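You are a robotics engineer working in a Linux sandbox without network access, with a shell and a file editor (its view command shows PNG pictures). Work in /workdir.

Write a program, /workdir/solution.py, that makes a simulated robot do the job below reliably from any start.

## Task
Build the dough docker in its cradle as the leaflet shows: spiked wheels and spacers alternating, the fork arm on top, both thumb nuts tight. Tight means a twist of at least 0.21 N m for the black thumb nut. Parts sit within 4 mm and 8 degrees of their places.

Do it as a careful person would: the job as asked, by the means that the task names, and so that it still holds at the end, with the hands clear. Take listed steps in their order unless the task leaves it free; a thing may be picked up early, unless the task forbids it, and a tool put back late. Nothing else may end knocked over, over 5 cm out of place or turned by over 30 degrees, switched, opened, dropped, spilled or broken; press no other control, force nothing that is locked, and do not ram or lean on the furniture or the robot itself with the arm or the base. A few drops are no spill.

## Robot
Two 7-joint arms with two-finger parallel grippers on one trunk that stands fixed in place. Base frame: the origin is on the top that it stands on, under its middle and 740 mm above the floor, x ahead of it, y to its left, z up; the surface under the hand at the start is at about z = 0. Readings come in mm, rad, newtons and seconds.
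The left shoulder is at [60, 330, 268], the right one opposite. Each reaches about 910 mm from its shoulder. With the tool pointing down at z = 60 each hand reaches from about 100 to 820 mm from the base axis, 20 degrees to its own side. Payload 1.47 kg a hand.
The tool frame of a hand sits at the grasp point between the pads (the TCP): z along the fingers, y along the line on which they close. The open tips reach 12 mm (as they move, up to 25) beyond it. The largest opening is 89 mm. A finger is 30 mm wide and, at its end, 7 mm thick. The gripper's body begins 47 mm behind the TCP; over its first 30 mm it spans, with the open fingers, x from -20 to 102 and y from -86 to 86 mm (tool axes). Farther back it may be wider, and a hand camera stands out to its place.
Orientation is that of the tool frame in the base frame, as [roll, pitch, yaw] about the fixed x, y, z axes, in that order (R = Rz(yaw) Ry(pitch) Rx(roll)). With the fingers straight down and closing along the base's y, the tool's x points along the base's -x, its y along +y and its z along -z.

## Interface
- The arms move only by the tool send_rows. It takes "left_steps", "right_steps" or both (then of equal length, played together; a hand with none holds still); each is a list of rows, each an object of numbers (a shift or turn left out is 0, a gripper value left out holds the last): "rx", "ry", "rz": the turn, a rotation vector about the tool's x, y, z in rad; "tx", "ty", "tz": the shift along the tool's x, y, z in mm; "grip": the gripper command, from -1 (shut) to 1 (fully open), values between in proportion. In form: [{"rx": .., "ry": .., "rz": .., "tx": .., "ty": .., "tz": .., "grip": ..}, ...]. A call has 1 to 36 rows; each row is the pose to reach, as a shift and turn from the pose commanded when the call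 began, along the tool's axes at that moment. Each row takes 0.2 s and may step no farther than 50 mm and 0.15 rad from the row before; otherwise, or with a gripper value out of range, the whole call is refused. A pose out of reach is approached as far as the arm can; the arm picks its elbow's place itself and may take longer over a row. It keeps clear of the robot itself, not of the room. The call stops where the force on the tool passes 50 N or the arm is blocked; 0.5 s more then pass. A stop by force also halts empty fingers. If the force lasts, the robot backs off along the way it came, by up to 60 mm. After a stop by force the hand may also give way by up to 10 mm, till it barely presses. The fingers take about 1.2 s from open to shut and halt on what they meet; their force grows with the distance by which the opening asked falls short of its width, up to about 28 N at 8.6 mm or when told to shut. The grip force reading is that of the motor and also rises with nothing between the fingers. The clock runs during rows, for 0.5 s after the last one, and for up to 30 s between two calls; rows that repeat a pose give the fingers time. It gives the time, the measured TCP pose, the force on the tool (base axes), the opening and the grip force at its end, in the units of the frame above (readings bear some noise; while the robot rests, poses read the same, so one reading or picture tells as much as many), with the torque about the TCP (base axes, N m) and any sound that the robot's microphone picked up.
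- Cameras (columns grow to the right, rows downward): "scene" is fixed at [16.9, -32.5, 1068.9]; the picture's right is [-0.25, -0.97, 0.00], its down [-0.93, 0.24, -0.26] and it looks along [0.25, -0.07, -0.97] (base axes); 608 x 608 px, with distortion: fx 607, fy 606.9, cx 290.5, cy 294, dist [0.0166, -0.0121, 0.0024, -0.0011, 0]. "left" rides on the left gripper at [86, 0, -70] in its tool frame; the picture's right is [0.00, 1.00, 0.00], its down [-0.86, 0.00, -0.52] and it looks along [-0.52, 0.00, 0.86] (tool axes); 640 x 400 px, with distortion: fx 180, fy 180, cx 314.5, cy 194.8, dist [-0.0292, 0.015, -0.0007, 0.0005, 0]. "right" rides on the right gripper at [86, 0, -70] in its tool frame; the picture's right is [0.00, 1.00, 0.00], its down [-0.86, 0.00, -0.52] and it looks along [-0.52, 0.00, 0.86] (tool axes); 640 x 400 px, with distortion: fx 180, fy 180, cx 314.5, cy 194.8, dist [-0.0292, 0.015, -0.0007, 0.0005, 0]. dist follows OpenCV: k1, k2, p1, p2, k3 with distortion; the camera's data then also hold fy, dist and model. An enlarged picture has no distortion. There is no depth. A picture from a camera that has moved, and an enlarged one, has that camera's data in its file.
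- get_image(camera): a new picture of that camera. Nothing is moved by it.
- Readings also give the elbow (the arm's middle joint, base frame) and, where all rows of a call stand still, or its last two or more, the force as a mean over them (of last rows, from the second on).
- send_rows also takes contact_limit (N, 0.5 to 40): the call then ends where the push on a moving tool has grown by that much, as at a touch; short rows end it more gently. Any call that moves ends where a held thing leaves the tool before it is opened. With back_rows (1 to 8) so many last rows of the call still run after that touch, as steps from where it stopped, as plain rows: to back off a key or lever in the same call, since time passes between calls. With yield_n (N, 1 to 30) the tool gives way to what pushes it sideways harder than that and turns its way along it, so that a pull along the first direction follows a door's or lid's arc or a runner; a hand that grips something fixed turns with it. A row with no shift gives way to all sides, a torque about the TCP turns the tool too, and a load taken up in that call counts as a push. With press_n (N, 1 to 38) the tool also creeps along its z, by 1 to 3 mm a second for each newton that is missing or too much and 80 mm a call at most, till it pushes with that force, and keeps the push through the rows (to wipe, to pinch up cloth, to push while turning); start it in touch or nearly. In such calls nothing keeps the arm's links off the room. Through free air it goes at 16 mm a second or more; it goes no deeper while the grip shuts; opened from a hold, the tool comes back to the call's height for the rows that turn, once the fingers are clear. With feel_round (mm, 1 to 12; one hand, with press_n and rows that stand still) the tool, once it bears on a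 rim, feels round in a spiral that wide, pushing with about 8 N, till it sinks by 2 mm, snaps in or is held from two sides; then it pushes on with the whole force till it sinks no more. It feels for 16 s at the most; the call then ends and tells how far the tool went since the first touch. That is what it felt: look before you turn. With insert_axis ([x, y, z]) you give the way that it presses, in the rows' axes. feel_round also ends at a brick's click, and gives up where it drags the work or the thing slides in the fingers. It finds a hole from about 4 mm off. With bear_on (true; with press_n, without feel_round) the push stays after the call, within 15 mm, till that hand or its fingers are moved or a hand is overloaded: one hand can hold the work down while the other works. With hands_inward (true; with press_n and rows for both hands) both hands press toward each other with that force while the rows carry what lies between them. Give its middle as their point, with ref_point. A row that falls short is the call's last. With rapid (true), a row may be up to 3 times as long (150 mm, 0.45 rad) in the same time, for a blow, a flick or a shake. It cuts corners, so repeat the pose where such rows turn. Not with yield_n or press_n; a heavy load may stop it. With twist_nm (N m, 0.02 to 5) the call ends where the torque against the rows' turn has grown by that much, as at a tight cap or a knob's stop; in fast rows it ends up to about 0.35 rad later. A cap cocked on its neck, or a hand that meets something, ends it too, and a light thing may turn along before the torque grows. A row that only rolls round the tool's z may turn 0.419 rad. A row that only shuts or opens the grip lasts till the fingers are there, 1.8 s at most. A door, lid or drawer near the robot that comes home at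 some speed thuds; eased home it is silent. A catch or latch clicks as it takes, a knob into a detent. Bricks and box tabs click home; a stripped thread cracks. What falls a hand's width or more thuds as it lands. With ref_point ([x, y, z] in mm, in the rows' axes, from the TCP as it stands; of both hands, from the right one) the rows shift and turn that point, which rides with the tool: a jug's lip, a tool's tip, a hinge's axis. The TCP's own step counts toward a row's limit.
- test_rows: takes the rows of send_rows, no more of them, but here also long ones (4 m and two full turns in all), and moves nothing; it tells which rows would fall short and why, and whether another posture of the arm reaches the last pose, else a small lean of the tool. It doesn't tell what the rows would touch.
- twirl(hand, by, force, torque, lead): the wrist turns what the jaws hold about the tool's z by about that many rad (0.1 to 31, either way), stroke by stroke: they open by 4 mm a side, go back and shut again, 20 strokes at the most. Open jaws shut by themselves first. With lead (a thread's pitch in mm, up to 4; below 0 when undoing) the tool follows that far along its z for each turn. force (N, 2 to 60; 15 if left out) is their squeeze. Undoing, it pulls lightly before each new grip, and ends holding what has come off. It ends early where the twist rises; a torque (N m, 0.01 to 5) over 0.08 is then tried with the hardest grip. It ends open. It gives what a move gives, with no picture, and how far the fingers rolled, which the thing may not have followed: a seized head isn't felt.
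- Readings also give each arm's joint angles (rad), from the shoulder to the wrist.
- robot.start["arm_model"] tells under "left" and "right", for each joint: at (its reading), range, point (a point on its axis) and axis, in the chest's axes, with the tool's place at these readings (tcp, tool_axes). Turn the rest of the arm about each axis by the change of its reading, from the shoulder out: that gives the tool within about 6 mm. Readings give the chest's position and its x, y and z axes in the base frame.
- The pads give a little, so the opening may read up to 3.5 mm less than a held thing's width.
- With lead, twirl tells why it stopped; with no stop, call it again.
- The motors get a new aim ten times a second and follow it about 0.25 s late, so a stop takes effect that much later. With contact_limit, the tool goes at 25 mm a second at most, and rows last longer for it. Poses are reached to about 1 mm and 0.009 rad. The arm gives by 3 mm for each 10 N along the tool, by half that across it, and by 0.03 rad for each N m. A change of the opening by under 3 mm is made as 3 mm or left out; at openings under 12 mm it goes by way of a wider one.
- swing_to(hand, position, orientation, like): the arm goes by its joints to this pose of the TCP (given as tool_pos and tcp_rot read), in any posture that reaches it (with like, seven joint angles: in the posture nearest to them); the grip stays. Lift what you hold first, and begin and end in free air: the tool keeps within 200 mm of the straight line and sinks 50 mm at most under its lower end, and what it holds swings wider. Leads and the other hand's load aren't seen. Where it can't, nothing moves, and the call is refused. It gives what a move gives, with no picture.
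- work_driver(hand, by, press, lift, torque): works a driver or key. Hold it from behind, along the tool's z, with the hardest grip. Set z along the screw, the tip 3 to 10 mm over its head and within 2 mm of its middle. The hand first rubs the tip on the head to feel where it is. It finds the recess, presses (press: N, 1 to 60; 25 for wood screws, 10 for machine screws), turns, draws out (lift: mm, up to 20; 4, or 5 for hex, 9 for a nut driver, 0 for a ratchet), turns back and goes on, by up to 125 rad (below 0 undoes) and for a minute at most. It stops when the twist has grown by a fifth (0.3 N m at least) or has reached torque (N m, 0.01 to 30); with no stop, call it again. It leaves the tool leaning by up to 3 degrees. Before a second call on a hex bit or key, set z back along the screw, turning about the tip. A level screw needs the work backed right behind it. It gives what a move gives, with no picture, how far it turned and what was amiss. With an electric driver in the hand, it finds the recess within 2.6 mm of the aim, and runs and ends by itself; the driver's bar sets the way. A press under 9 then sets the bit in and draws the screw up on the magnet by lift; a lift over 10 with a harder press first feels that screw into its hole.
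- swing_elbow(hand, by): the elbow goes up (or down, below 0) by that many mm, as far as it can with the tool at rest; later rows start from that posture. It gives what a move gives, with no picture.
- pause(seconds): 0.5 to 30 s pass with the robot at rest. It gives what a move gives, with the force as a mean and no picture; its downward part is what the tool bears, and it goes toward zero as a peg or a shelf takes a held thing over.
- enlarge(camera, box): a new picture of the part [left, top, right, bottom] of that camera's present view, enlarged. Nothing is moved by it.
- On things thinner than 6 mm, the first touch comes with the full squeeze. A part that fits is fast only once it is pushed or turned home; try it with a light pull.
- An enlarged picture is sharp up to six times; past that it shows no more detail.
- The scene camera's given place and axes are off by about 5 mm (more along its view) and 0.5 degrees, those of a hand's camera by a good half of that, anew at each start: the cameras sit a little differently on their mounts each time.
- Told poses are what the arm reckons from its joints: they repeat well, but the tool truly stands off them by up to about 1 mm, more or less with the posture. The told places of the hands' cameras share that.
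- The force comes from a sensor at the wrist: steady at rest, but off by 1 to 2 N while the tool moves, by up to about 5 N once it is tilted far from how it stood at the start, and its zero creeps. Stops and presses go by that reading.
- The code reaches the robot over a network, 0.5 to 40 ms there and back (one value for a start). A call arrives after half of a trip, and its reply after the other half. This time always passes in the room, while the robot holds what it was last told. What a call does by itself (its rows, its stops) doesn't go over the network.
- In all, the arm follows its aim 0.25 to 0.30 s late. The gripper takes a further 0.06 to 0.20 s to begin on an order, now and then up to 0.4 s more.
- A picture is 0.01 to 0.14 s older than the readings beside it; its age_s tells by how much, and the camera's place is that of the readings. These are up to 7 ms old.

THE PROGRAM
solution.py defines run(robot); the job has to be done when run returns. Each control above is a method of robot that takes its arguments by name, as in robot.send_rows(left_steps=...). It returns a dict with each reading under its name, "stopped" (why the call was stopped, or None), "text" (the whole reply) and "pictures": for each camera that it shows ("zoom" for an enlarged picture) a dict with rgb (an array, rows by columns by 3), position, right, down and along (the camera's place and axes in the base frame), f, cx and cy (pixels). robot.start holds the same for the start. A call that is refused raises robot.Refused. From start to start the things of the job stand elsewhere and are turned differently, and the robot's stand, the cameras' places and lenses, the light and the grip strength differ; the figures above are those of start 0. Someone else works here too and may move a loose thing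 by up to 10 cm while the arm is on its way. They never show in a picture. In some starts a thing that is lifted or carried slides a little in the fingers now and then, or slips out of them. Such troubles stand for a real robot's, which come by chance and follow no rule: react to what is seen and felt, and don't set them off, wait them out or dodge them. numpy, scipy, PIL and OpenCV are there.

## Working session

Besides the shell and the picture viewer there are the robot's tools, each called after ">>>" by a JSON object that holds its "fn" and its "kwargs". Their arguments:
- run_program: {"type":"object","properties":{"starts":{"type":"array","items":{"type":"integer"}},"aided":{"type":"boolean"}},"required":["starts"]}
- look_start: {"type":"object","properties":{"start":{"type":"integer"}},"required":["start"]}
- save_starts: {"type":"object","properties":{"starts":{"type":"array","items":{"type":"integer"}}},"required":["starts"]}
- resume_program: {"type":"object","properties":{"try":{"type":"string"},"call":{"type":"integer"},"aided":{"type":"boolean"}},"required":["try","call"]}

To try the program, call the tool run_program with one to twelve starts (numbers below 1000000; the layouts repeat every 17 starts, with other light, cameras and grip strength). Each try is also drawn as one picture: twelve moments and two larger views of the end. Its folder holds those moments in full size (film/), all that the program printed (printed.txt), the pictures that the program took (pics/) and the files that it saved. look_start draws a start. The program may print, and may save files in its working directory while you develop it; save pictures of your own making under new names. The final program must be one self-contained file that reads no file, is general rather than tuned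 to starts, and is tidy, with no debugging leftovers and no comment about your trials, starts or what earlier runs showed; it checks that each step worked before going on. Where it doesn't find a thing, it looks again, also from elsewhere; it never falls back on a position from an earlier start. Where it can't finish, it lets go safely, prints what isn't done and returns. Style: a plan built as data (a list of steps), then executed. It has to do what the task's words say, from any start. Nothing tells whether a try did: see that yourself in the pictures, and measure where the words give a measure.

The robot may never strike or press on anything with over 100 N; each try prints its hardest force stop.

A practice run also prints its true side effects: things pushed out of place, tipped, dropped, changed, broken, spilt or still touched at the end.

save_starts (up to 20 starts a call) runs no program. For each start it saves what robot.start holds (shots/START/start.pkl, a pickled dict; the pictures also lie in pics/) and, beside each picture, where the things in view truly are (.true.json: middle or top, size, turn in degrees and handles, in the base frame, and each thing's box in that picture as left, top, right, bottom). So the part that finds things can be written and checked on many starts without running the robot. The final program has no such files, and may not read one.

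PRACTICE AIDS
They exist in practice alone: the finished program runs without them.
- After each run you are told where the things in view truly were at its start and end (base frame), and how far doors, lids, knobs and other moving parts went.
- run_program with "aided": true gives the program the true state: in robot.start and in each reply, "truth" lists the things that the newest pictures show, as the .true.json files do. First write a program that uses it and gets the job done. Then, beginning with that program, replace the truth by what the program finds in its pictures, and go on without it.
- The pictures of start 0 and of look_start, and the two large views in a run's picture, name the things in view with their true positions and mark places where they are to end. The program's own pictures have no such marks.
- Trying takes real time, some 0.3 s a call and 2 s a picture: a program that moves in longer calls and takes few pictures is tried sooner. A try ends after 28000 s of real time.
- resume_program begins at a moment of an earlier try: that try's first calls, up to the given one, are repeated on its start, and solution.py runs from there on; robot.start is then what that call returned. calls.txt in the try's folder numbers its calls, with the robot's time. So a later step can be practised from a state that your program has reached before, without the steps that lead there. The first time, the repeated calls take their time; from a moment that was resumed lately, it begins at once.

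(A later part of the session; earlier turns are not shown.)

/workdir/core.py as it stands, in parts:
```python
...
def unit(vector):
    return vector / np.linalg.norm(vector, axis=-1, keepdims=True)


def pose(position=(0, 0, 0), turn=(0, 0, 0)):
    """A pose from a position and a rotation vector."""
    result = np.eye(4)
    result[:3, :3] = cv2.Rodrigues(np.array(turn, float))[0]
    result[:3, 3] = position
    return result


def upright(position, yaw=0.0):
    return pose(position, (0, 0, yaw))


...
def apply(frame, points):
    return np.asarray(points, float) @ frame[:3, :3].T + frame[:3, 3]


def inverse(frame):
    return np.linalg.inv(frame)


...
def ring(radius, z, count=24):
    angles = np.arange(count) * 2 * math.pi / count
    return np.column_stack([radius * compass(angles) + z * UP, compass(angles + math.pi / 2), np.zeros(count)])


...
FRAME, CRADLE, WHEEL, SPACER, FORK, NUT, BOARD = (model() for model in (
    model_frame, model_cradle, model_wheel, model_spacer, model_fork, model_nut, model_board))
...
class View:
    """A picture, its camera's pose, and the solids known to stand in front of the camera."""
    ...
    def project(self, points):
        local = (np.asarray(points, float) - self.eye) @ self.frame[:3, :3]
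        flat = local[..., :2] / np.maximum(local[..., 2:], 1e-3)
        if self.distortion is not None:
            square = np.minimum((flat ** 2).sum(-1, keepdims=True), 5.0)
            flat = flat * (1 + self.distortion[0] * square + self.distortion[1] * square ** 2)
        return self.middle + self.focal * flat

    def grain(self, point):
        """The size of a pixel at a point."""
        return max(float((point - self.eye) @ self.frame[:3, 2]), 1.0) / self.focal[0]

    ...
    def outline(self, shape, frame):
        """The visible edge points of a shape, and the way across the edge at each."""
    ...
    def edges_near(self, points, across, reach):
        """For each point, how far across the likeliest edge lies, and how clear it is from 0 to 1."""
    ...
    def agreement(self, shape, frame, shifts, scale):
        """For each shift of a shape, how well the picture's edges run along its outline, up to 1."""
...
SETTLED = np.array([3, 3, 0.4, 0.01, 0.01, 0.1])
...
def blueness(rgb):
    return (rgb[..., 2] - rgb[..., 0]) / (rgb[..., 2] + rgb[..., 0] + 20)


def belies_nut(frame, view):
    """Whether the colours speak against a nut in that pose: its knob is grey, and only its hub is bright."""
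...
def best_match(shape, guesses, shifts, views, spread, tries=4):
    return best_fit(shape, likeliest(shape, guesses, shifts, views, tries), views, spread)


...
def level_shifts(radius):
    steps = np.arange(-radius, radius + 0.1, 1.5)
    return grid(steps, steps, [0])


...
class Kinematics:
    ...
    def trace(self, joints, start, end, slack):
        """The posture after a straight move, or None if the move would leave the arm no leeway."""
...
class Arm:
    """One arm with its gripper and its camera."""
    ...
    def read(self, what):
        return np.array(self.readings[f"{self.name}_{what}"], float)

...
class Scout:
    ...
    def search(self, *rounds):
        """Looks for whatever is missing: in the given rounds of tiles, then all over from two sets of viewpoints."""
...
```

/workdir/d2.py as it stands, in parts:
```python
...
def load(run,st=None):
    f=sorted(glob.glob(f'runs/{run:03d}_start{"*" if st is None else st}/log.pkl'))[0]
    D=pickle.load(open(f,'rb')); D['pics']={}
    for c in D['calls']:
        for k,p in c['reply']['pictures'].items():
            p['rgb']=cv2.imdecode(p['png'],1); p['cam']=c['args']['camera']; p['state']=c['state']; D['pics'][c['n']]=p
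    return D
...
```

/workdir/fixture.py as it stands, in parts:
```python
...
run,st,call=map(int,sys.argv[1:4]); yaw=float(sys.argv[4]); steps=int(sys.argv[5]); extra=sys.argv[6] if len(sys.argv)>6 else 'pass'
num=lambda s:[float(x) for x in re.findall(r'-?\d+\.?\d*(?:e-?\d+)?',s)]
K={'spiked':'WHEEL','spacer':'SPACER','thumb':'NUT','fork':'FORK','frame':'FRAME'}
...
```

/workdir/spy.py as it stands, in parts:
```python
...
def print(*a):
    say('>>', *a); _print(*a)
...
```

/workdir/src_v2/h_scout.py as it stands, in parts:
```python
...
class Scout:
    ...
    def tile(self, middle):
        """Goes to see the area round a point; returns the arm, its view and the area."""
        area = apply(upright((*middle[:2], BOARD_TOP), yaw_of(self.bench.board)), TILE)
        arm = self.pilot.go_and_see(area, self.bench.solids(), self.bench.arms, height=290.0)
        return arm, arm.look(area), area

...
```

```bash
cd /workdir && awk '/fork arm slipped out/{f=1} f' runs/044_start160/trace.txt | grep -v "^#\|^hints" | cut -c1-170 | awk 'NR<=45'; echo ...; awk '/fork arm slipped out/{f=1} f' runs/044_start160/trace.txt | grep -v "^#\|^hints" | cut -c1-170 | tail -62
```

```text
>> Trouble with the fork arm on the studs: the fork arm slipped out of the fingers.
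EXAMINE fork arm 0.83 [ 330.18 -296.53   27.74] yaw 18.1 tilt 0.2
DRAG right [ 330.18 -296.53   29.  ] [ 11.72 -43.45   0.  ] [ 325.29 -295.98   60.97] [-0.18  0.44 -0.88] -30.932468003225463
EXAMINE fork arm 0.87 [ 330.5  -298.32   26.56] yaw 18.1 tilt 0.7
DRAG right [ 330.5  -298.32   29.  ] [ 11.72 -43.45   0.  ] [ 325.61 -297.74   60.97] [-0.18  0.44 -0.88] -31.31465636991773
EXAMINE fork arm 0.87 [ 331.35 -299.59   25.7 ] yaw 18.0 tilt 0.8
DRAG right [ 331.35 -299.59   25.7 ] [ 11.72 -43.45   0.  ] [ 326.46 -298.98   57.66] [-0.18  0.44 -0.88] -31.599944203302584
EXAMINE fork arm 0.88 [ 331.27 -300.31   26.36] yaw 18.1 tilt 0.7
DRAG right [ 331.27 -300.31   29.  ] [ 11.72 -43.45   0.  ] [ 326.38 -299.69   60.97] [-0.18  0.45 -0.88] -31.749323601969202
EXAMINE fork arm 0.84 [ 331.69 -300.99   25.57] yaw 18.0 tilt 0.7
DRAG right [ 331.69 -300.99   25.57] [ 11.72 -43.45   0.  ] [ 335.29 -312.08   55.54] [-0.63  0.12 -0.76] 45.28346567621862
EXAMINE fork arm 0.87 [ 331.64 -301.23   26.64] yaw 18.0 tilt 0.7
>> Trouble with the fork arm on the studs: the fork arm will not lie so that it can be taken.
DRAG right [ 331.64 -301.23   29.  ] [ 11.72 -43.45   0.  ] [ 335.23 -312.32   58.97] [-0.63  0.12 -0.76] 45.2345008816467
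EXAMINE fork arm 0.84 [ 331.77 -301.21   26.76] yaw 18.0 tilt 0.5
DRAG right [ 331.77 -301.21   29.  ] [ 11.72 -43.45   0.  ] [ 335.36 -312.3    58.97] [-0.63  0.12 -0.76] 45.23517771673445
EXAMINE fork arm 0.82 [ 331.86 -301.21   24.99] yaw 17.7 tilt 0.4
DRAG right [ 331.86 -301.21   24.99] [ 11.72 -43.45   0.  ] [ 335.45 -312.31   54.96] [-0.63  0.12 -0.76] 45.23197514726353
EXAMINE fork arm 0.9 [ 331.7  -301.4    25.59] yaw 18.0 tilt 0.3
DRAG right [ 331.7  -301.4    25.59] [ 11.72 -43.45   0.  ] [ 335.29 -312.5    55.56] [-0.63  0.12 -0.76] 45.19591701587019
EXAMINE fork arm 0.9 [ 331.9  -301.43   25.34] yaw 18.1 tilt 0.3
DRAG right [ 331.9  -301.43   25.34] [ 11.72 -43.45   0.  ] [ 335.48 -312.53   55.31] [-0.63  0.12 -0.76] 45.18662446852881
EXAMINE fork arm 0.43 [ 294.96 -281.91   26.16] yaw 106.1 tilt 0.4
EXAMINE fork arm 0.84 [ 331.37 -301.51   26.49] yaw 17.8 tilt 0.7
>> Trouble with the fork arm on the studs: the fork arm will not lie so that it can be taken.
DRAG right [ 331.37 -301.51   29.  ] [ 11.72 -43.45   0.  ] [ 334.95 -312.61   58.97] [-0.63  0.12 -0.76] 45.18051368730989
EXAMINE fork arm 0.86 [ 331.5  -301.59   25.52] yaw 17.9 tilt 0.1
DRAG right [ 331.5  -301.59   25.52] [ 11.72 -43.45   0.  ] [ 335.08 -312.69   55.49] [-0.63  0.13 -0.76] 45.16194590913753
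EXAMINE fork arm 0.85 [ 331.62 -301.63   24.88] yaw 17.8 tilt 0.1
DRAG right [ 331.62 -301.63   24.88] [ 11.72 -43.45   0.  ] [ 335.19 -312.73   54.85] [-0.63  0.13 -0.76] 45.15075555351988
EXAMINE fork arm 0.78 [ 331.62 -301.92   25.46] yaw 17.8 tilt 0.3
DRAG right [ 331.62 -301.92   25.46] [ 11.72 -43.45   0.  ] [ 335.18 -313.02   55.43] [-0.63  0.13 -0.76] 45.090969462350714
EXAMINE fork arm 0.8 [ 331.65 -302.76   26.21] yaw 18.1 tilt 0.8
DRAG right [ 331.65 -302.76   29.  ] [ 11.72 -43.45   0.  ] [ 335.18 -313.87   58.97] [-0.63  0.13 -0.76] 44.91465565309703
EXAMINE fork arm 0.89 [ 331.41 -302.44   25.5 ] yaw 18.0 tilt 0.1
>> Trouble with the fork arm on the studs: the fork arm will not lie so that it can be taken.
DRAG right [ 331.41 -302.44   25.5 ] [ 11.72 -43.45   0.  ] [ 334.95 -313.55   55.47] [-0.63  0.13 -0.76] 44.985764219952316
EXAMINE fork arm 0.79 [ 331.51 -302.4    26.11] yaw 17.9 tilt 0.1
DRAG right [ 331.51 -302.4    29.  ] [ 11.72 -43.45   0.  ] [ 335.05 -313.51   58.97] [-0.63  0.13 -0.76] 44.99189371832425
EXAMINE fork arm 0.81 [ 331.82 -302.8    26.74] yaw 18.0 tilt 0.2
DRAG right [ 331.82 -302.8    29.  ] [ 11.72 -43.45   0.  ] [ 335.35 -313.92   58.97] [-0.63  0.13 -0.76] 44.90164929107241
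EXAMINE fork arm 0.89 [ 331.79 -302.42   25.58] yaw 18.0 tilt 0.2
DRAG right [ 331.79 -302.42   25.58] [ 11.72 -43.45   0.  ] [ 335.33 -313.53   55.55] [-0.63  0.13 -0.76] 44.98313008866888
EXAMINE fork arm 0.73 [ 331.52 -302.55   25.31] yaw 17.8 tilt 0.2
DRAG right [ 331.52 -302.55   25.31] [ 11.72 -43.45   0.  ] [ 335.05 -313.66   55.28] [-0.63  0.13 -0.76] 44.96112434900804
...
follow thumb nut 0.88 [261.26 145.98  22.26] by [ 0.51  0.35 -0.04] [-0.17  0.19  0.  ]
follow thumb nut 0.72 [261.44 145.82  21.82] by [ 0.18 -0.15 -0.44] [-0.08 -0.33 -0.  ]
follow frame 0.77 [ 436.12 -212.75   22.41] by [-0.62 -0.43 -0.05] [-0.02  0.12  0.11]
follow frame 0.77 [ 436.34 -212.72   22.29] by [ 0.22  0.03 -0.12] [-0.01 -0.08 -0.18]
held 0.94 [ 0.21 -0.4  18.58] by [ 0.26 -0.75 -1.81] [0.   0.06 0.  ]
height 6.25 of 0.0 6.0 (-0.2, 0) at [ 0.16 -0.  ]
CHECK thumb nut tight on the axle 0.81 [0.5  0.53 0.05] [ 0.2   0.14 -0.  ]
PICK left thumb nut [182.83 177.83  12.24] heading -12 tilt 14 [-12.    -0.    17.16] 30.0
follow thumb nut 0.8 [180.49 177.76  12.8 ] by [-2.34 -0.07  0.56] [0.06 0.46 0.  ]
follow thumb nut 0.8 [180.53 177.53  13.85] by [ 0.04 -0.23  1.06] [-0.04  0.05  0.  ]
LAY [253.29 128.86  23.3 ] tilt 0
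EXAMINE thumb nut 0.83 [250.81 127.56  23.59] yaw 75.0 tilt 1.0
PICK left thumb nut [250.81 127.56  22.3 ] heading 135 tilt 0 [-0.   -0.   20.66] 30.0
follow thumb nut 0.79 [249.92 128.5   22.4 ] by [-0.9   0.94  0.1 ] [ 0.1  -0.06  0.  ]
follow thumb nut 0.29 [249.99 128.6   22.42] by [0.08 0.09 0.02] [-0.05 -0.27  0.  ]
>> Trouble with the thumb nut tight on the post: the thumb nut is no longer where it was.
EXAMINE thumb nut 0.71 [250.59 127.81  22.46] yaw 0.0 tilt 1.1
PICK left thumb nut [250.59 127.81  22.3 ] heading 120 tilt 0 [-0.   -0.   20.66] 30.0
follow thumb nut 0.83 [249.78 128.47  22.33] by [-0.81  0.66  0.03] [ 0.11 -0.04 -0.  ]
follow thumb nut 0.29 [249.89 128.51  22.41] by [0.11 0.04 0.09] [ 0.12 -0.27 -0.  ]
>> Trouble with the thumb nut tight on the post: the thumb nut is no longer where it was.
EXAMINE thumb nut 0.67 [250.67 127.94  21.35] yaw 0.0 tilt 1.5
PICK left thumb nut [250.67 127.94  22.3 ] heading 150 tilt 0 [ 0.   -0.   20.66] 30.0
follow thumb nut 0.84 [249.63 128.37  22.35] by [-1.04  0.44  0.05] [0.06 0.14 0.  ]
follow thumb nut 0.23 [249.65 128.37  22.51] by [ 0.02 -0.    0.16] [0.07 0.09 0.  ]
>> Trouble with the thumb nut tight on the post: the thumb nut is no longer where it was.
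EXAMINE thumb nut 0.71 [250.67 127.84  22.45] yaw 0.0 tilt 0.8
PICK left thumb nut [250.67 127.84  22.3 ] heading 105 tilt 0 [-0.   -0.   20.66] 30.0
follow thumb nut 0.78 [249.93 128.06  22.26] by [-0.73  0.22 -0.04] [0.06 0.1  0.  ]
follow thumb nut 0.32 [250.06 128.13  22.23] by [ 0.13  0.08 -0.02] [ 0.18 -0.33  0.  ]
>> Trouble with the thumb nut tight on the post: the thumb nut is no longer where it was.
EXAMINE thumb nut 0.66 [251.77 127.55  22.5 ] yaw 0.0 tilt 1.5
PICK left thumb nut [251.77 127.55  22.3 ] heading 165 tilt 0 [ 0.   -0.   20.66] 30.0
follow thumb nut 0.81 [249.51 128.91  22.4 ] by [-2.25  1.36  0.1 ] [-0.1   0.21  0.  ]
follow thumb nut 0.23 [249.55 128.97  22.47] by [0.04 0.05 0.07] [0.13 0.01 0.  ]
>> Trouble with the thumb nut tight on the post: the thumb nut is no longer where it was.
EXAMINE thumb nut 0.86 [250.25 127.72  21.27] yaw -0.0 tilt 0.3
PICK left thumb nut [250.25 127.72  22.3 ] heading 90 tilt 0 [-0.   -0.   20.66] 30.0
follow thumb nut 0.82 [250.04 127.82  22.18] by [-0.2   0.1  -0.12] [-0.06  0.04 -0.  ]
follow thumb nut 0.37 [250.12 127.86  22.27] by [0.07 0.04 0.09] [ 0.09 -0.19  0.  ]
>> Trouble with the thumb nut tight on the post: the thumb nut is no longer where it was.
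EXAMINE thumb nut 0.66 [251.69 127.69  22.26] yaw 0.0 tilt 1.5
PICK left thumb nut [251.69 127.69  22.3 ] heading -180 tilt 0 [ 0.   -0.   20.66] 30.0
follow thumb nut 0.86 [249.36 128.55  22.29] by [-2.33  0.87 -0.01] [0.03 0.21 0.  ]
follow thumb nut 0.23 [249.36 128.71  22.21] by [-0.    0.16 -0.09] [ 0.29  0.05 -0.  ]
>> Trouble with the thumb nut tight on the post: the thumb nut is no longer where it was.
EXAMINE thumb nut 0.87 [250.36 127.6   21.32] yaw -0.0 tilt 0.2
PICK left thumb nut [250.36 127.6   22.3 ] heading 75 tilt 0 [-0.   -0.   20.66] 30.0
follow thumb nut 0.79 [249.81 128.19  22.22] by [-0.55  0.59 -0.08] [ 0.1   0.03 -0.  ]
follow thumb nut 0.31 [249.84 128.14  22.33] by [ 0.03 -0.05  0.11] [-0.14 -0.06 -0.  ]
>> Trouble with the thumb nut tight on the post: the thumb nut is no longer where it was.
EXAMINE thumb nut 0.71 [251.56 127.75  23.2 ] yaw 0.0 tilt 0.7
PICK left thumb nut [251.56 127.75  22.3 ] heading -165 tilt 0 [ 0.   -0.   20.66] 30.0
follow thumb nut 0.86 [249.34 128.98  22.36] by [-2.22  1.23  0.06] [0.05 0.11 0.  ]
follow thumb nut 0.72 [249.17 129.06  21.68] by [-0.17  0.08 -0.68] [ 0.16  0.11 -0.  ]
follow frame 0.73 [ 439.11 -211.85   22.31] by [2.77 0.88 0.02] [-0.46 -0.12  0.73]
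follow frame 0.72 [ 439.15 -211.89   22.32] by [ 0.04 -0.05  0.01] [-0.04 -0.01 -0.  ]
held 0.93 [ 0.32 -2.09 20.22] by [ 0.61 -1.98 -0.6 ] [-0.65  0.38  0.  ]
height 7.27 of 0.0 6.0 (-0.2, 0) at [ 0.21 -0.45]
CHECK thumb nut tight on the post 0.86 [1.16 0.91 0.29] [0.12 0.07 0.  ]
>> The dough docker is built.
TIME 6582 {'get_image': 3, 'swing_to': 961, 'enlarge': 277, 'send_rows': 1510, 'test_rows': 66, 'twirl': 726} cpu 2187 MB 367 Sat Dec 26 15:05:23 2026
```

```bash
cd /workdir && cat t44.py; grep -n -B3 "follow thumb nut 0.29" runs/044_start160/trace.txt | cut -c1-150 | head -12; grep -n -A14 "^DRAG" runs/044_start160/trace.txt | head -24 | cut -c1-200; grep -n "^PICK right fork\|^PICK left fork\|^DRAG" runs/044_start160/trace.txt | tail -6 | cut -c1-170
```

```text
from dims import *
import sys
ims=[]
for a in sys.argv[1:]:
    run,st,ns=a.split(':'); D=load(int(run),int(st))
    for n in map(int,ns.split(',')):
        im=(255*(D['pics'][n]['rgb']/255.)**.7).astype(np.uint8); s=min(390/im.shape[1],300/im.shape[0])
        ims.append(label(cv2.resize(im,None,fx=s,fy=s,interpolation=cv2.INTER_AREA),f'{st}:{n}'))
tile(ims,'t44.png',4)
1823-follow thumb nut 0.79 [249.92 128.5   22.4 ] by [-0.9   0.94  0.1 ] [ 0.1  -0.06  0.  ]
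1824-#1467 4644s send_ l {'contact_limit': 7.0} [250.1, 129.2, 88.4] F [-0.4, -2.6, 1.2] M [0.37, -0.04, 0.0] w 50.5 0.0
1825-#1468 enlarge left 
1826:follow thumb nut 0.29 [249.99 128.6   22.42] by [0.08 0.09 0.02] [-0.05 -0.27  0.  ]
--
1841-follow thumb nut 0.83 [249.78 128.47  22.33] by [-0.81  0.66  0.03] [ 0.11 -0.04 -0.  ]
1842-#1479 4668s send_ l {'contact_limit': 7.0} [250.0, 128.7, 87.8] F [-0.5, -2.6, 1.2] M [0.4, -0.05, 0.0] w 50.5 0.1
1843-#1480 enlarge left 
1844:follow thumb nut 0.29 [249.89 128.51  22.41] by [0.11 0.04 0.09] [ 0.12 -0.27 -0.  ]
625:DRAG right [ 330.18 -296.53   29.  ] [ 11.72 -43.45   0.  ] [ 325.29 -295.98   60.97] [-0.18  0.44 -0.88] -30.932468003225463
626-#467 1000s swing r  [325.2, -295.7, 256.6] F [0.8, -0.5, 0.6] M [0.03, 0.12, 0.07] w 38.0 0.0
627-#468 1001s send_ r  [325.1, -295.7, 256.5] F [0.9, -0.4, 0.6] M [0.03, 0.12, 0.07] w 0.0 22.6
628-#469 test_rows  every row is in reach
629-#470 1009s send_ r {'contact_limit': 7.0} [325.0, -295.7, 85.9] F [0.9, -0.4, 1.0] M [0.0, 0.11, 0.07] w 0.0 22.8
630-#471 test_rows  every row is in reach
631-#472 1011s send_ r {'contact_limit': 2.0} [325.5, -295.8, 64.9] F [0.9, -0.3, 0.8] M [0.0, 0.11, 0.07] w 0.0 22.8
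632-#473 test_rows  every row is in reach
633-#474 1014s send_ r {'contact_limit': 2.0} [325.6, -296.0, 57.4] F [0.8, -0.7, 1.4] M [0.0, 0.11, 0.07] w 0.0 22.4 stopped in row 11 (right hand): the force on the tool changed by as much as was as
634-#475 1019s send_ r {'contact_limit': 6.0} [337.4, -339.7, 57.7] F [0.9, -0.1, 0.7] M [-0.02, 0.12, 0.08] w 0.0 23.0
635-#476 1021s send_ r {'contact_limit': 7.0} [337.0, -339.8, 82.4] F [0.6, -0.3, 0.5] M [0.02, 0.08, 0.05] w 0.0 22.8
636-#477 1023s send_ r  [336.6, -338.8, 258.3] F [0.9, -0.4, 0.3] M [0.04, 0.13, 0.07] w 0.0 22.8
637-#478 1025s swing r  [225.9, -313.7, 290.1] F [1.2, -0.3, 0.9] M [0.06, 0.18, 0.01] w 0.0 22.5
638-#479 enlarge right 
639-hints fork arm True [(np.float64(0.39), [329.0, -298.0, 29.0])]
--
645:DRAG right [ 330.5  -298.32   29.  ] [ 11.72 -43.45   0.  ] [ 325.61 -297.74   60.97] [-0.18  0.44 -0.88] -31.31465636991773
646-#484 1055s swing r  [325.8, -297.4, 256.9] F [0.8, -0.3, 0.6] M [0.02, 0.1, 0.07] w 0.0 22.6
647-#485 test_rows  every row is in reach
648-#486 1063s send_ r {'contact_limit': 7.0} [325.1, -298.0, 86.2] F [0.9, -0.4, 0.6] M [0.03, 0.12, 0.07] w 0.0 22.3
649-#487 test_rows  every row is in reach
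650-#488 1065s send_ r {'contact_limit': 2.0} [325.5, -297.7, 64.7] F [1.1, -0.6, 0.8] M [0.03, 0.13, 0.08] w 0.0 23.3
651-#489 test_rows  every row is in reach
652-#490 1068s send_ r {'contact_limit': 2.0} [325.7, -297.7, 57.3] F [0.8, -0.4, 1.2] M [0.0, 0.1, 0.07] w 0.0 22.6 stopped in row 10 (right hand): the force on the tool changed by as much as was ask
1605:DRAG right [ 316.91 -305.29   29.  ] [-43.45 -11.72   0.  ] [ 320.39 -316.42   58.97] [-0.63  0.13 -0.76] 44.68287925705796
1627:DRAG right [ 316.53 -305.52   26.42] [-43.45 -11.72   0.  ] [ 311.65 -304.84   58.38] [-0.17  0.45 -0.88] -32.54293976397183
1649:DRAG right [ 317.14 -305.69   25.73] [-43.45 -11.72   0.  ] [ 378.67 -295.33   52.29] [-0.23  0.6  -0.76] 41.48386224366112
1666:DRAG right [ 275.5  -314.49   22.42] [-43.45 -11.72   0.  ] [ 273.39 -324.46   52.97] [-0.47  0.11 -0.88] 46.840872979858496
1688:PICK right fork arm [ 275.87 -314.6    23.25] heading 15 tilt 9 [-7.5   0.   17.35] 26.0
1718:PICK right fork arm [ 273.33 -508.9    17.  ] heading 121 tilt 0 [-0.    0.   22.85] 26.0
```

```bash
cd /workdir && cat src/e_fit.py
```

```text
# ---------------------------------------------------------------- fitting shapes to pictures

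# How far a pose may be off: along and about the thing's own x, y and z.
LYING = np.array([8, 8, 1.5, 0.01, 0.01, 0.2])
ANYHOW = np.array([8, 8, 8, 0.3, 0.3, 0.2])
SETTLED = np.array([3, 3, 0.4, 0.01, 0.01, 0.1])
SEATED = np.array([1.5, 1.5, 0.4, 0.01, 0.01, 0.1])
HELD = np.array([3, 3, 3, 0.08, 0.08, 0.08])
BOARD_PLAY = np.array([15, 15, 0, 0, 0, 0.03])
CAMERA_PLAY = np.array([3, 3, 5, 0.006, 0.006, 0.006])

# The support that earns a closer look, that confirms a known thing, that counts as seen, as clearly seen,
# and that leaves no doubt.
HINT, FAIR, SURE, CLEAR, PLAIN = 0.4, 0.5, 0.58, 0.72, 0.8
FLAT = (0,)


def fit(shape, frame, views, spread, reach=3.0, camera_spread=np.zeros(6)):
    """Draws a shape onto the edges within reach in the views. With a camera spread it also moves
    their cameras, all by the same step. Returns the shape's pose and that step."""
    scale = np.r_[spread, camera_spread]
    moved, mend = np.zeros(12), np.eye(4)
    for reach in np.r_[np.geomspace(reach, 0.6, 2 + round(2 * math.log2(reach / 0.6))), 0.6]:
        slopes, offsets, weights, tolerances = [], [], [], []
        for view in views:
            points, across, seen = view.outline(shape, frame)
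            if seen.sum() < 8:
                continue
            points, across = points[seen], across[seen]
            offset, clear = view.edges_near(points, across, reach)
            twists = []
            for origin in (frame, view.frame):
                normal = across @ origin[:3, :3]
                twists.append(np.hstack([normal, np.cross(apply(inverse(origin), points), normal)]))
            slopes.append(np.hstack([twists[0], -twists[1]]) * scale)
            offsets.append(offset)
            noise = 0.05 + 0.1 * reach + 0.5 * view.grain(frame[:3, 3])
            weights.append(clear / noise ** 2 * min(1, 25 / len(points)))
            tolerances.append(np.full(len(points), 1.5 * noise + 0.1 * reach))
        if not slopes:
            break
        slopes, offsets, weights, tolerances = map(np.concatenate, (slopes, offsets, weights, tolerances))
        step = np.zeros(12)
        for leniency in (3, 2, 1, 1):
            weighed = slopes.T * weights / (1 + ((offsets - slopes @ step) / (leniency * tolerances)) ** 2) ** 2
            step = np.linalg.solve(weighed @ slopes + np.eye(12), weighed @ offsets - moved)
        moved += step
        own, camera = (pose(*twist) for twist in (step * scale).reshape(2, 2, 3))
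        frame, mend = frame @ own, mend @ camera
        for view in views:
            view.frame = view.frame @ camera
    return frame, mend


def blueness(rgb):
    return (rgb[..., 2] - rgb[..., 0]) / (rgb[..., 2] + rgb[..., 0] + 20)


def belies_nut(frame, view):
    """Whether the colours speak against a nut in that pose: its knob is grey, and only its hub is bright."""
    facing = unit(apply(inverse(frame), view.eye))[2]
    circles = [apply(frame, ring(*circle)[:, :3]) for circle in ((5.3, math.copysign(8.4, facing)), (11.5, 2))]
    circles = [points[view.shows(points)] for points in circles]
    if min(map(len, circles)) < 6:
        return False
    inner, outer = map(view.colour, circles)
    return abs(blueness(outer)) > 0.13 or abs(facing) > 0.75 and (inner.sum() > 1.5 * outer.sum()) == (facing > 0)


def support(shape, frame, views):
    """The share of a shape's outline that lies on clear edges which run its way, from 0 to 1."""
    shares = []
    for view in views:
        points, across, seen = view.outline(shape, frame)
        if seen.sum() >= 8:
            offset, clear = view.edges_near(points[seen], across[seen], 0.6)
            grain = view.grain(frame[:3, 3])
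            close = np.mean(clear * np.exp(-(offset / (0.35 + grain)) ** 2))
            along = view.agreement(shape, frame, np.zeros((1, 3)), 0.3)[0]
            shares.append(math.sqrt(max(close * along, 0)) * (0.6 if shape is NUT and belies_nut(frame, view) else 1))
    return float(np.mean(shares)) if shares else 0.0


def likeliest(shape, guesses, shifts, views, count):
    """Tries each guessed pose at each shift, and returns the poses that agree best with the views."""
    ranked = []
    for guess in guesses:
        scores = sum(view.agreement(shape, guess, shifts, 1.0) for view in views)
        ranked.append((scores.max(), shifted(guess, shifts[scores.argmax()])))
    return [guess for _, guess in sorted(ranked, key=lambda entry: -entry[0])[:count]]


def best_fit(shape, guesses, views, spread, reach=3.0):
    """Fits a shape from each of the guessed poses; returns the best support with its pose."""
    fitted = [fit(shape, guess, views, spread, reach)[0] for guess in guesses]
    return max(((support(shape, frame, views), frame) for frame in fitted), key=lambda entry: entry[0])


def best_match(shape, guesses, shifts, views, spread, tries=4):
    return best_fit(shape, likeliest(shape, guesses, shifts, views, tries), views, spread)


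def find_in_fingers(load, tool, pads, view):
    """The support and the pose of a held part, which may have slid, swung or rolled between the pads."""
    shape = load.shape
    nudges = ((0, 0, 0), *grid((-1, 1), [0], (-1, 1)))
    best = best_fit(shape, [tool @ pose(nudge) @ load.frame for nudge in nudges], [view], HELD, 2.0)
    if best[0] > CLEAR:
        return best
    swings, rolls, pivot = math.ceil(shape.size / 8), int(shape.size // 35), apply(inverse(load.frame), pads)
    guesses = [tool @ turned_about(pads, (0, swing, 0)) @ load.frame @ turned_about(pivot, (roll, 0, 0))
               for swing in np.linspace(-0.3, 0.3, 2 * swings + 1) for roll in np.arange(-rolls, rolls + 1) * 0.04]
    slides = grid(np.arange(-12, 12.1, 1.5), [0], np.arange(-9, 9.1, 1.5)) @ tool[:3, :3].T
    rough = [fit(shape, guess, [view], HELD)[0] for guess in likeliest(shape, guesses, slides, [view], 8 + 4 * rolls)]
    slid = best_fit(shape, rough, [view], HELD, 2.0)
    return slid if slid[0] > best[0] + 0.04 else best


def level_shifts(radius):
    steps = np.arange(-radius, radius + 0.1, 1.5)
    return grid(steps, steps, [0])


def stances(shape, spot, view, tilts, floors):
    """Poses in which a shape may rest on the view's line of sight through a spot, turned about like it."""
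    yaws = (-0.09, 0, 0.09) if shape.period and tilts == FLAT else (0,)
    for tilt, yaw, floor in itertools.product(np.radians(tilts), yaws, floors):
        for bearing in np.arange(12 if 0 < tilt < 3 else 1) * math.pi / 6:
            frame = pose(turn=tilt * compass(bearing)) @ upright(0, yaw_of(spot) + yaw)
            yield shifted(frame, view.onto(spot[:3, 3], floor - shape.foot(frame)))


def fallen_frame(spot, views):
    """The support and the pose of a frame that may lie in any way. Its handle is looked for along the first
    view's line of sight through the spot's, and the rest all round that handle."""
    seen = spot @ HANDLE_MIDDLE
    sight = unit(seen[:3, 3] - views[0].eye)
    normal = unit(np.cross(sight, seen[:3, 2]))
    guesses = [shifted(turned_about(seen[:3, 3], normal * pitch) @ seen, depth * sight)
               for depth in np.arange(-36, 110, 18) for pitch in (0, -0.3, 0.3, -0.6, 0.6)]
    handle = best_fit(HANDLE, guesses, views, ANYHOW, 10.0)[1]
    rolled = [handle @ pose(turn=(flip, 0, 0)) @ upright(0, roll) @ inverse(HANDLE_MIDDLE)
              for flip in (0, math.pi) for roll in np.arange(0, 2 * math.pi, 0.04)]
    rough = [fit(FRAME, guess, views, ANYHOW, 8.0)[0] for guess in likeliest(FRAME, rolled, level_shifts(3), views, 12)]
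    return best_fit(FRAME, rough, views, ANYHOW)


def recognise(shape, spot, views, radius=7.5, flat_only=False):
    """The support and the pose of a shape near a spot, lying flat on one of its floors or else in any way."""
    def match(tilts, floors, spread, tries):
        guesses = [guess for guess in stances(shape, spot, views[0], tilts, floors)
                   if shape.has_room(guess, views[0].screens)]
        return best_match(shape, guesses or [spot], level_shifts(radius), views, spread, tries)

    flat = match(FLAT, shape.floors, LYING * (1, 1, 3, 2, 2, 1), 4)
    if flat[0] > PLAIN or flat_only or shape is CRADLE:
        return flat
    others = ([fallen_frame(spot, views)] if shape is FRAME
              else [match(shape.tilts, shape.floors, ANYHOW, 6), match(FLAT, PERCHES, ANYHOW, 3)])
    other = max(others, key=lambda entry: entry[0])
    return other if other[0] > flat[0] + 0.03 else flat


def outline_spots(shape, view, xs, ys):
    """Poses where the picture, seen from above, has edges like those of the shape's face."""
    height = shape.floors[0] - shape.foot(np.eye(4))
    image, valid = view.from_above(xs, ys, height + shape.face)
    field = (slant_field(cv2.GaussianBlur(image, (0, 0), 0.8), 1.2) * valid[..., None]).astype(np.float32)
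    edges = shape.edges[np.abs(shape.edges[:, 2] - shape.face) < 0.5]
    edges[:, :3] += np.cross(edges[:, 3:6], UP) * edges[:, 6:]
    pitch = xs[1] - xs[0]
    half = math.ceil(np.linalg.norm(edges[:, :2], axis=1).max() / pitch) + 1
    field = np.pad(field, ((half, half), (half, half), (0, 0)))
    span = min(shape.period, math.pi)
    yaws = np.linspace(0, span, max(math.ceil(span * half / 3), 1), endpoint=False)
    best, best_yaw = np.zeros(valid.shape), np.zeros(valid.shape)
    for yaw in yaws:
        turned = placed(upright(0, yaw), edges)
        pattern = np.zeros((2 * half + 1, 2 * half + 1, 2), np.float32)
        columns, rows = np.round(turned[:, :2] / pitch).astype(int).T + half
        np.add.at(pattern, (rows, columns), slant(turned[:, 3:5]) / len(edges))
        score = cv2.matchTemplate(field, pattern, cv2.TM_CCORR)
        best_yaw[score > best] = yaw
        best = np.maximum(best, score)
    rows, columns = np.nonzero((best == ndimage.maximum_filter(best, 25)) & (best > 0.4))
    order = np.argsort(-best[rows, columns])[:shape.count + 4]
    return [upright((xs[column], ys[row], height), best_yaw[row, column] + turn)
            for row, column in zip(rows[order], columns[order]) for turn in (0, math.pi)[:1 + (shape.period > span)]]


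def tint_spots(shape, view, xs, ys):
    """Poses where the picture has a patch of the shape's colour and of about its size."""
    height = 18 + HANDLE_HEIGHT if shape is FRAME else BOARD_TOP + 11
    image, valid = view.from_above(xs, ys, height)
    if shape.tint == "blue":
        mask = blueness(image) > 0.17
    else:
        red = image[..., 0].astype(np.uint8)
        mask = red < 0.72 * cv2.medianBlur(red, 71)
    mask = ndimage.binary_opening(ndimage.binary_fill_holes(mask & valid), iterations=2)
    labels, count = ndimage.label(mask)
    spots = []
    for index in range(1, count + 1):
        rows, columns = np.nonzero(labels == index)
        points = np.column_stack([xs[columns], ys[rows], np.full(len(rows), height)])
        area = len(points) * (xs[1] - xs[0]) ** 2
        if shape is FRAME and area > 1500:
            long_way = np.linalg.eigh(np.cov(points[:, :2].T))[1][:, 1]
            for turn in (0, math.pi):
                yaw = math.atan2(long_way[1], long_way[0]) + turn
                spots.append(upright(points.mean(0), yaw) @ pose(-HANDLE_MIDDLE[:3, 3]))
        elif shape is not FRAME and 120 < area < 2000:
            spots.append(pose(points.mean(0)))
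    return spots


def spots(shape, view, area):
    """Poses worth trying for a shape in the part of the picture that shows an area."""
    xs, ys = (np.arange(values.min(), values.max(), 1.2) for values in area.T[:2])
    return ((outline_spots(shape, view, xs, ys) if shape.face is not None else [])
            + (tint_spots(shape, view, xs, ys) if shape.tint else []))


def board_pose(views):
    """The board-sized rectangle that holds the most brown: its share of brown and its pose."""
    pitch = 5.0
    xs, ys, offsets = np.arange(0, 800, pitch), np.arange(-1000, 1000, pitch), np.arange(-550, 551, pitch)
    brown = np.zeros((len(ys), len(xs)), np.float32)
    for view in views:
        image, valid = view.from_above(xs, ys, BOARD_TOP)
        if valid.any():
            redness = (image[..., 0] - image[..., 1]) / (image[..., 0] + image[..., 1] + 10)
            redness -= np.percentile(redness[valid], 30)
            least = np.clip(np.percentile(redness[valid], 93) / 2, 0.012, 0.03)
            brown[valid & (cv2.blur(redness, (3, 3)) > least) & (ndimage.maximum_filter(redness, 9) < 0.17)] = 1
    options = []
    for yaw in np.radians(np.arange(-30, 31, 1.5)):
        outside = BOARD.solids[0].at(upright(0, yaw)).distance(grid(offsets, offsets, [-1]))
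        pattern = (2.0 * (outside < 0) - (outside < 40)).reshape(len(offsets), -1).T
        share = cv2.filter2D(brown, -1, pattern / (outside < 0).sum(), borderType=cv2.BORDER_CONSTANT)
        row, column = np.unravel_index(share.argmax(), share.shape)
        options.append((share.max(), upright((xs[column], ys[row], BOARD_TOP), yaw)))
    share, frame = max(options, key=lambda option: option[0])
    return share, fit(BOARD, frame, views, BOARD_PLAY, reach=25)[0]
```

```bash
cd /workdir && grep -n "enlarge" runs/044_start160/trace.txt | awk -F'#' '{print $2}' | awk '$1>459 && $1<470' ; python3 t44.py 44:160:461,463,465,1466,1468,1480,1492,1564 
```

```text
462 enlarge right 
464 enlarge right 
466 enlarge right Traceback (most recent call last):
  File "/workdir/t44.py", line 7, in <module>
    im=(255*(D['pics'][n]['rgb']/255.)**.7).astype(np.uint8); s=min(390/im.shape[1],300/im.shape[0])
             ~~~~~~~~~^^^
KeyError: 461
```

```bash
cd /workdir && cat src/d_view.py
```

```text
# ---------------------------------------------------------------- pictures

FAINT_EDGE = 0.08


def camera_frame(picture):
    """The told pose of a picture's camera: x to the right, y down, z along its view."""
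    result = np.eye(4)
    axes = np.column_stack([picture["right"], picture["down"], picture["along"]])
    result[:3, :3] = Rotation.from_matrix(axes).as_matrix()
    result[:3, 3] = picture["position"]
    return result


def lookup(image, pixels):
    """An image's values at pixels given in an array of rows by columns by 2."""
    return cv2.remap(image, pixels.astype(np.float32), None, cv2.INTER_LINEAR, borderMode=cv2.BORDER_REPLICATE)


def slant_field(image, sigma):
    """Each pixel's edge normal at twice its angle, as long as the edge is clear (0 to 1)."""
    dx, dy = (cv2.Sobel(image, -1, *order, scale=1 / 8) for order in ((1, 0), (0, 1)))
    xx, yy, xy = (dx * dx).sum(-1), (dy * dy).sum(-1), (dx * dy).sum(-1)
    faint = (FAINT_EDGE * (image.mean(-1) + 20) / (2 * sigma + 1)) ** 2
    return np.dstack([xx - yy, 2 * xy]) / (xx + yy + faint)[..., None]


def slant(directions):
    """What slant_field holds on a clear edge that runs in the given direction."""
    x, y = unit(directions).T
    return np.column_stack([y * y - x * x, -2 * x * y])


class View:
    """A picture, its camera's pose, and the solids known to stand in front of the camera."""

    def __init__(self, picture, mend=np.eye(4), screens=()):
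        self.rgb = picture["rgb"]
        self.frame = camera_frame(picture) @ mend
        self.focal = np.array([picture["f"], picture.get("fy", picture["f"])])
        self.middle = np.array([picture["cx"], picture["cy"]])
        self.distortion = picture.get("dist")
        self.size = np.array(self.rgb.shape[1::-1])
        self.screens = list(screens)
        self.blurred, self.slants = {}, {}

    @property
    def eye(self):
        return self.frame[:3, 3]

    def project(self, points):
        local = (np.asarray(points, float) - self.eye) @ self.frame[:3, :3]
        flat = local[..., :2] / np.maximum(local[..., 2:], 1e-3)
        if self.distortion is not None:
            square = np.minimum((flat ** 2).sum(-1, keepdims=True), 5.0)
            flat = flat * (1 + self.distortion[0] * square + self.distortion[1] * square ** 2)
        return self.middle + self.focal * flat

    def grain(self, point):
        """The size of a pixel at a point."""
        return max(float((point - self.eye) @ self.frame[:3, 2]), 1.0) / self.focal[0]

    def shows(self, points):
        pixels = self.project(points)
        seen = ((pixels > 3) & (pixels < self.size - 4)).all(-1)
        rays = unit(points - self.eye)
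        for screen in self.screens:
            middle = screen.frame[:3, 3] - self.eye
            tangent = middle @ middle - screen.half @ screen.half
            near = seen & (rays @ middle > (math.sqrt(tangent) if tangent > 0 else -np.inf))
            if near.any():
                seen[near] = ~screen.hides(self.eye, points[near], 0.7)
        return seen

    def behind(self, screens):
        """The same view with more solids in front of the camera."""
        view = copy.copy(self)
        view.screens = self.screens + screens
        return view

    def blur(self, pixels):
        """The picture blurred by about that many pixels, and the exact number."""
        sigma = 2 ** (round(2 * math.log2(max(pixels, 0.7))) / 2)
        if sigma not in self.blurred:
            self.blurred[sigma] = cv2.GaussianBlur(self.rgb.astype(np.float32), (0, 0), sigma)
        return self.blurred[sigma], sigma

    def colour(self, points):
        return np.median(lookup(self.blur(0)[0], self.project(points)[None])[0], axis=0)

    def onto(self, point, height):
        """Where the line of sight through a point meets a height."""
        return self.eye + (point - self.eye) * (height - self.eye[2]) / (point[2] - self.eye[2])

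    def from_above(self, xs, ys, height):
        """The picture redrawn on a level lattice (rows along y), and where it is valid."""
        points = grid(xs, ys, [height])
        pixels = self.project(points).reshape(len(xs), len(ys), 2).transpose(1, 0, 2)
        return lookup(self.blur(0)[0], pixels), self.shows(points).reshape(len(xs), len(ys)).T

    def outline(self, shape, frame):
        """The visible edge points of a shape, and the way across the edge at each."""
        edges = placed(frame, shape.edges)
        across = np.cross(edges[:, 3:6], unit(edges[:, :3] - self.eye))
        seen = np.linalg.norm(across, axis=1) > 0.15
        across = unit(across + 1e-9)
        points = edges[:, :3] + across * edges[:, 6:]
        seen &= self.shows(points)
        for solid in shape.solids:
            seen &= ~solid.at(frame).hides(self.eye, points, -0.25)
        return points, across, seen

    def edges_near(self, points, across, reach):
        """For each point, how far across the likeliest edge lies, and how clear it is from 0 to 1."""
        grain = self.grain(points.mean(0))
        step = max(reach / 8, grain / 2)
        image, sigma = self.blur(0.8 * step / grain)
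        offsets = np.arange(-10, 11) * step
        profile = lookup(image, self.project(points[:, None] + across[:, None] * offsets[:, None]))
        slope = np.linalg.norm(profile[:, 2:] - profile[:, :-2], axis=-1)
        contrast = slope * (sigma + 0.5) * grain / step / (profile.mean((1, 2))[:, None] + 20)
        clear = (contrast ** 2 / (contrast ** 2 + FAINT_EDGE ** 2))[:, 1:-1]
        before, here, after = slope[:, :-2], slope[:, 1:-1], slope[:, 2:]
        peaks = (here > before) & (here >= after)
        where = offsets[2:-2] + step * (before - after) / np.minimum(2 * (before + after) - 4 * here, -1e-6)
        merit = peaks * clear * np.sqrt(here) * np.exp(-(offsets[2:-2] / (6 * step)) ** 2)
        best = np.arange(len(points)), merit.argmax(1)
        return (where * peaks)[best], (clear * peaks)[best]

    def agreement(self, shape, frame, shifts, scale):
        """For each shift of a shape, how well the picture's edges run along its outline, up to 1."""
        points, across, seen = self.outline(shape, frame)
        if seen.sum() < 8:
            return np.zeros(len(shifts))
        points, along = points[seen], np.cross(unit(points - self.eye), across)[seen]
        image, sigma = self.blur(scale / self.grain(frame[:3, 3]))
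        if sigma not in self.slants:
            self.slants[sigma] = slant_field(image, sigma)
        wanted = slant(self.project(points + 0.1 * along) - self.project(points))
        found = lookup(self.slants[sigma], self.project(points + shifts[:, None]))
        return np.einsum("spk,pk->s", found, wanted) / max(len(points), 0.3 * len(seen))
```

```bash
cd /workdir && python3 t44.py 44:160:462,464,466,1466,1468,1480,1492,1564 
```

```text
(no output)
```

View /workdir/t44.png

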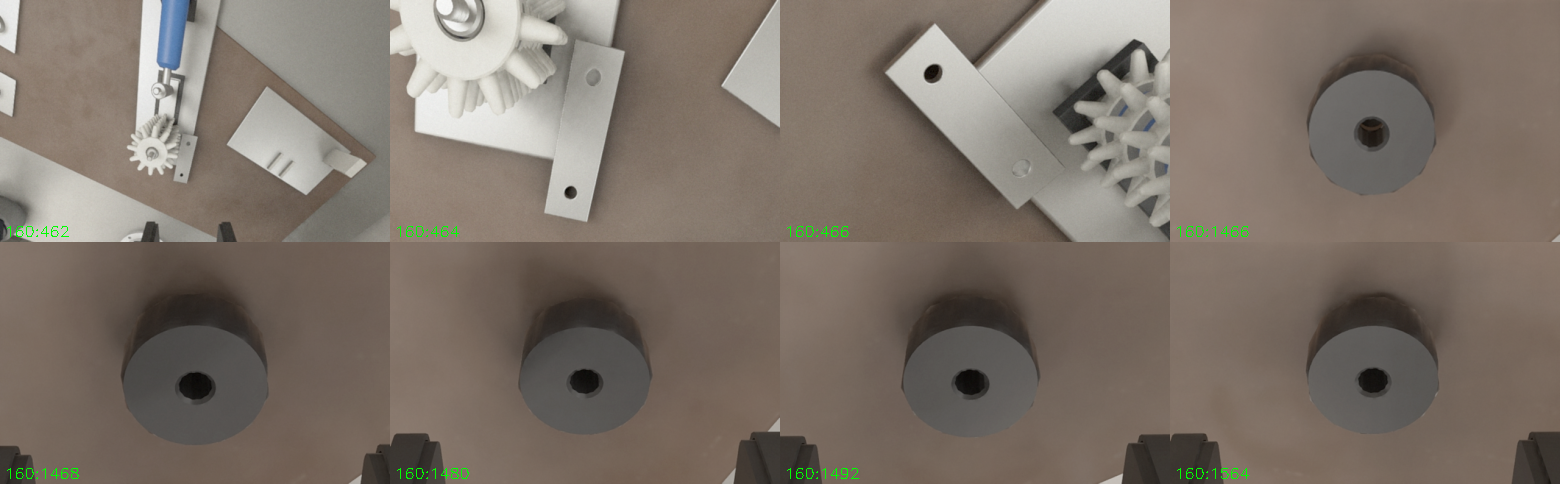

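```bash
cd /workdir && cat dims.py | head -20; cat > t69.py <<'EOF'
from dims import *
D=load(44,160)
import re
tr=open('runs/044_start160/trace.txt').read()
m=re.search(r'CALIBRATE left.*',tr).group(0); print(m); print(re.search('LEVEL.*',tr).group(0)[:40])
v=[float(x) for x in re.findall(r'-?\d+\.?\d*(?:e-?\d+)?',m)]
mend=pose(v[6:9],np.radians(v[9:12]))
class R:
    start=D['start']
arm=Arm(R(),dict(R.start),'left'); print(arm.balance)
for n in (1466,1468,1480,1492,1564):
    p=dict(D['pics'][n]); p['rgb']=p['rgb']*arm.balance
    view=View(p,mend)
    sc,fr=best_match(NUT,[upright((250,128.5,22.3))],level_shifts(6),[view],SETTLED)
    facing = unit(apply(inverse(fr), view.eye))[2]
    circles = [apply(fr, ring(*circle)[:, :3]) for circle in ((5.3, math.copysign(8.4, facing)), (11.5, 2))]
    inner, outer = map(view.colour, circles)
    points, across, seen = view.outline(NUT, fr)
    offset, clear = view.edges_near(points[seen], across[seen], 0.6); grain=view.grain(fr[:3,3])
    print(n,round(sc,2),fr[:3,3],round(facing,2),inner,outer,blueness(outer),belies_nut(fr,view),'clear',clear.mean().round(2),'close',np.mean(clear * np.exp(-(offset / (0.35 + grain)) ** 2)).round(2),'along',view.agreement(NUT,fr,np.zeros((1,3)),.3), 'grain',round(grain,3))
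    im=np.clip(p['rgb']*1.5,0,255).astype(np.uint8).copy()
    for q,c in zip(view.project(points[seen]),clear): cv2.circle(im,tuple(int(x) for x in q),3,(255*(1-c),255*c,0),-1)
    cv2.imwrite(f'/tmp/n{n}.png',im[...,::-1])
tile([cv2.resize(cv2.imread(f'/tmp/n{n}.png')[...,::-1],(640,400)) for n in (1468,1492)],'t44.png',2)
EOF
python3 t69.py
```

```text
from d2 import *
from scipy.optimize import least_squares
from types import SimpleNamespace as NS
def hand(w):
    t=tip_reach(w); S=[box((-25,25),(-52,52),(-100,-44))]
    for s in (1,-1): S+=[box((-15,15),(s*w/2,s*(w/2+7)),(t-38,t)),box((-10,10),(s*w/2,s*(w/2+13)),(t-45,t-15)),box((-15,15),(s*w/2,s*(w/2+17)),(t-75,t-38)),box((-10,10),(s*w/2,s*(w/2+42)),(t-95,t-50))]
    return S
def V(D,n,mend=np.eye(4)):
    p=D['pics'][n]; c=p['cam']
    if c=='scene': return View(p)
    s=D['start']; T=pose(s[c+'_tool_pos'],Rotation.from_euler('xyz',s[c+'_tcp_rot']).as_rotvec())
    mount=inverse(T)@camera_frame(s['pictures'][c]); tool=camera_frame(p)@inverse(mount)
    v=View(p,mend,[x.at(tool) for x in hand(p['state'][c+'_grip_width'])]); v.told=camera_frame(p); v.tool=tool; v.n=n
    return v
def bundle(make,dims,free,P,views,mend=np.eye(4),dof=(1,1,1,0,0,1),cal=False,reaches=(4,3,2,1.5,1,.7,.5,.5),jit=.3):
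    dims=dict(dims); P=P.copy(); mend=mend.copy(); dof=np.array(dof,float); nv=len(views); J=np.zeros((nv,3))
    for reach in reaches:
        sh=make(NS(**dims)); obs=[]
        for v,j in zip(views,J):
            v.frame=shifted(v.told@mend,j); X,A,seen=v.outline(sh,P); idx=np.flatnonzero(seen)
CALIBRATE left [0.87, 0.81] [ 387.56 -231.58   23.  ] tilt 0.05 [-3.31 -0.6  -3.66] [ 0.03 -0.18  0.67]
LEVEL 0.1111532880216739 [-0.   -0.23  0
[0.92 0.96 1.  ]
1466 0.79 [249.88 128.52  22.4 ] 0.96 [65.9  66.23 66.66] [65.3  65.98 66.  ] 0.004629052 False clear 0.93 close 0.86 along [0.73] grain 0.142
1468 0.83 [250.96 129.89  22.41] 0.84 [48.65 48.89 48.98] [46.16 45.88 46.38] 0.0019358381 False clear 0.92 close 0.83 along [0.82] grain 0.127
1480 0.85 [251.17 129.89  22.31] 0.84 [50.36 50.43 50.47] [48.7  48.43 48.95] 0.0021859445 False clear 0.93 close 0.86 along [0.84] grain 0.141
1492 0.83 [250.68 130.33  22.28] 0.84 [55.   55.09 54.63] [50.94 50.67 50.39] -0.0045090225 False clear 0.91 close 0.85 along [0.8] grain 0.136
1564 0.84 [249.76 129.61  22.42] 0.84 [57.13 56.8  56.81] [53.57 53.92 54.16] 0.0046504564 False clear 0.94 close 0.86 along [0.82] grain 0.14
```

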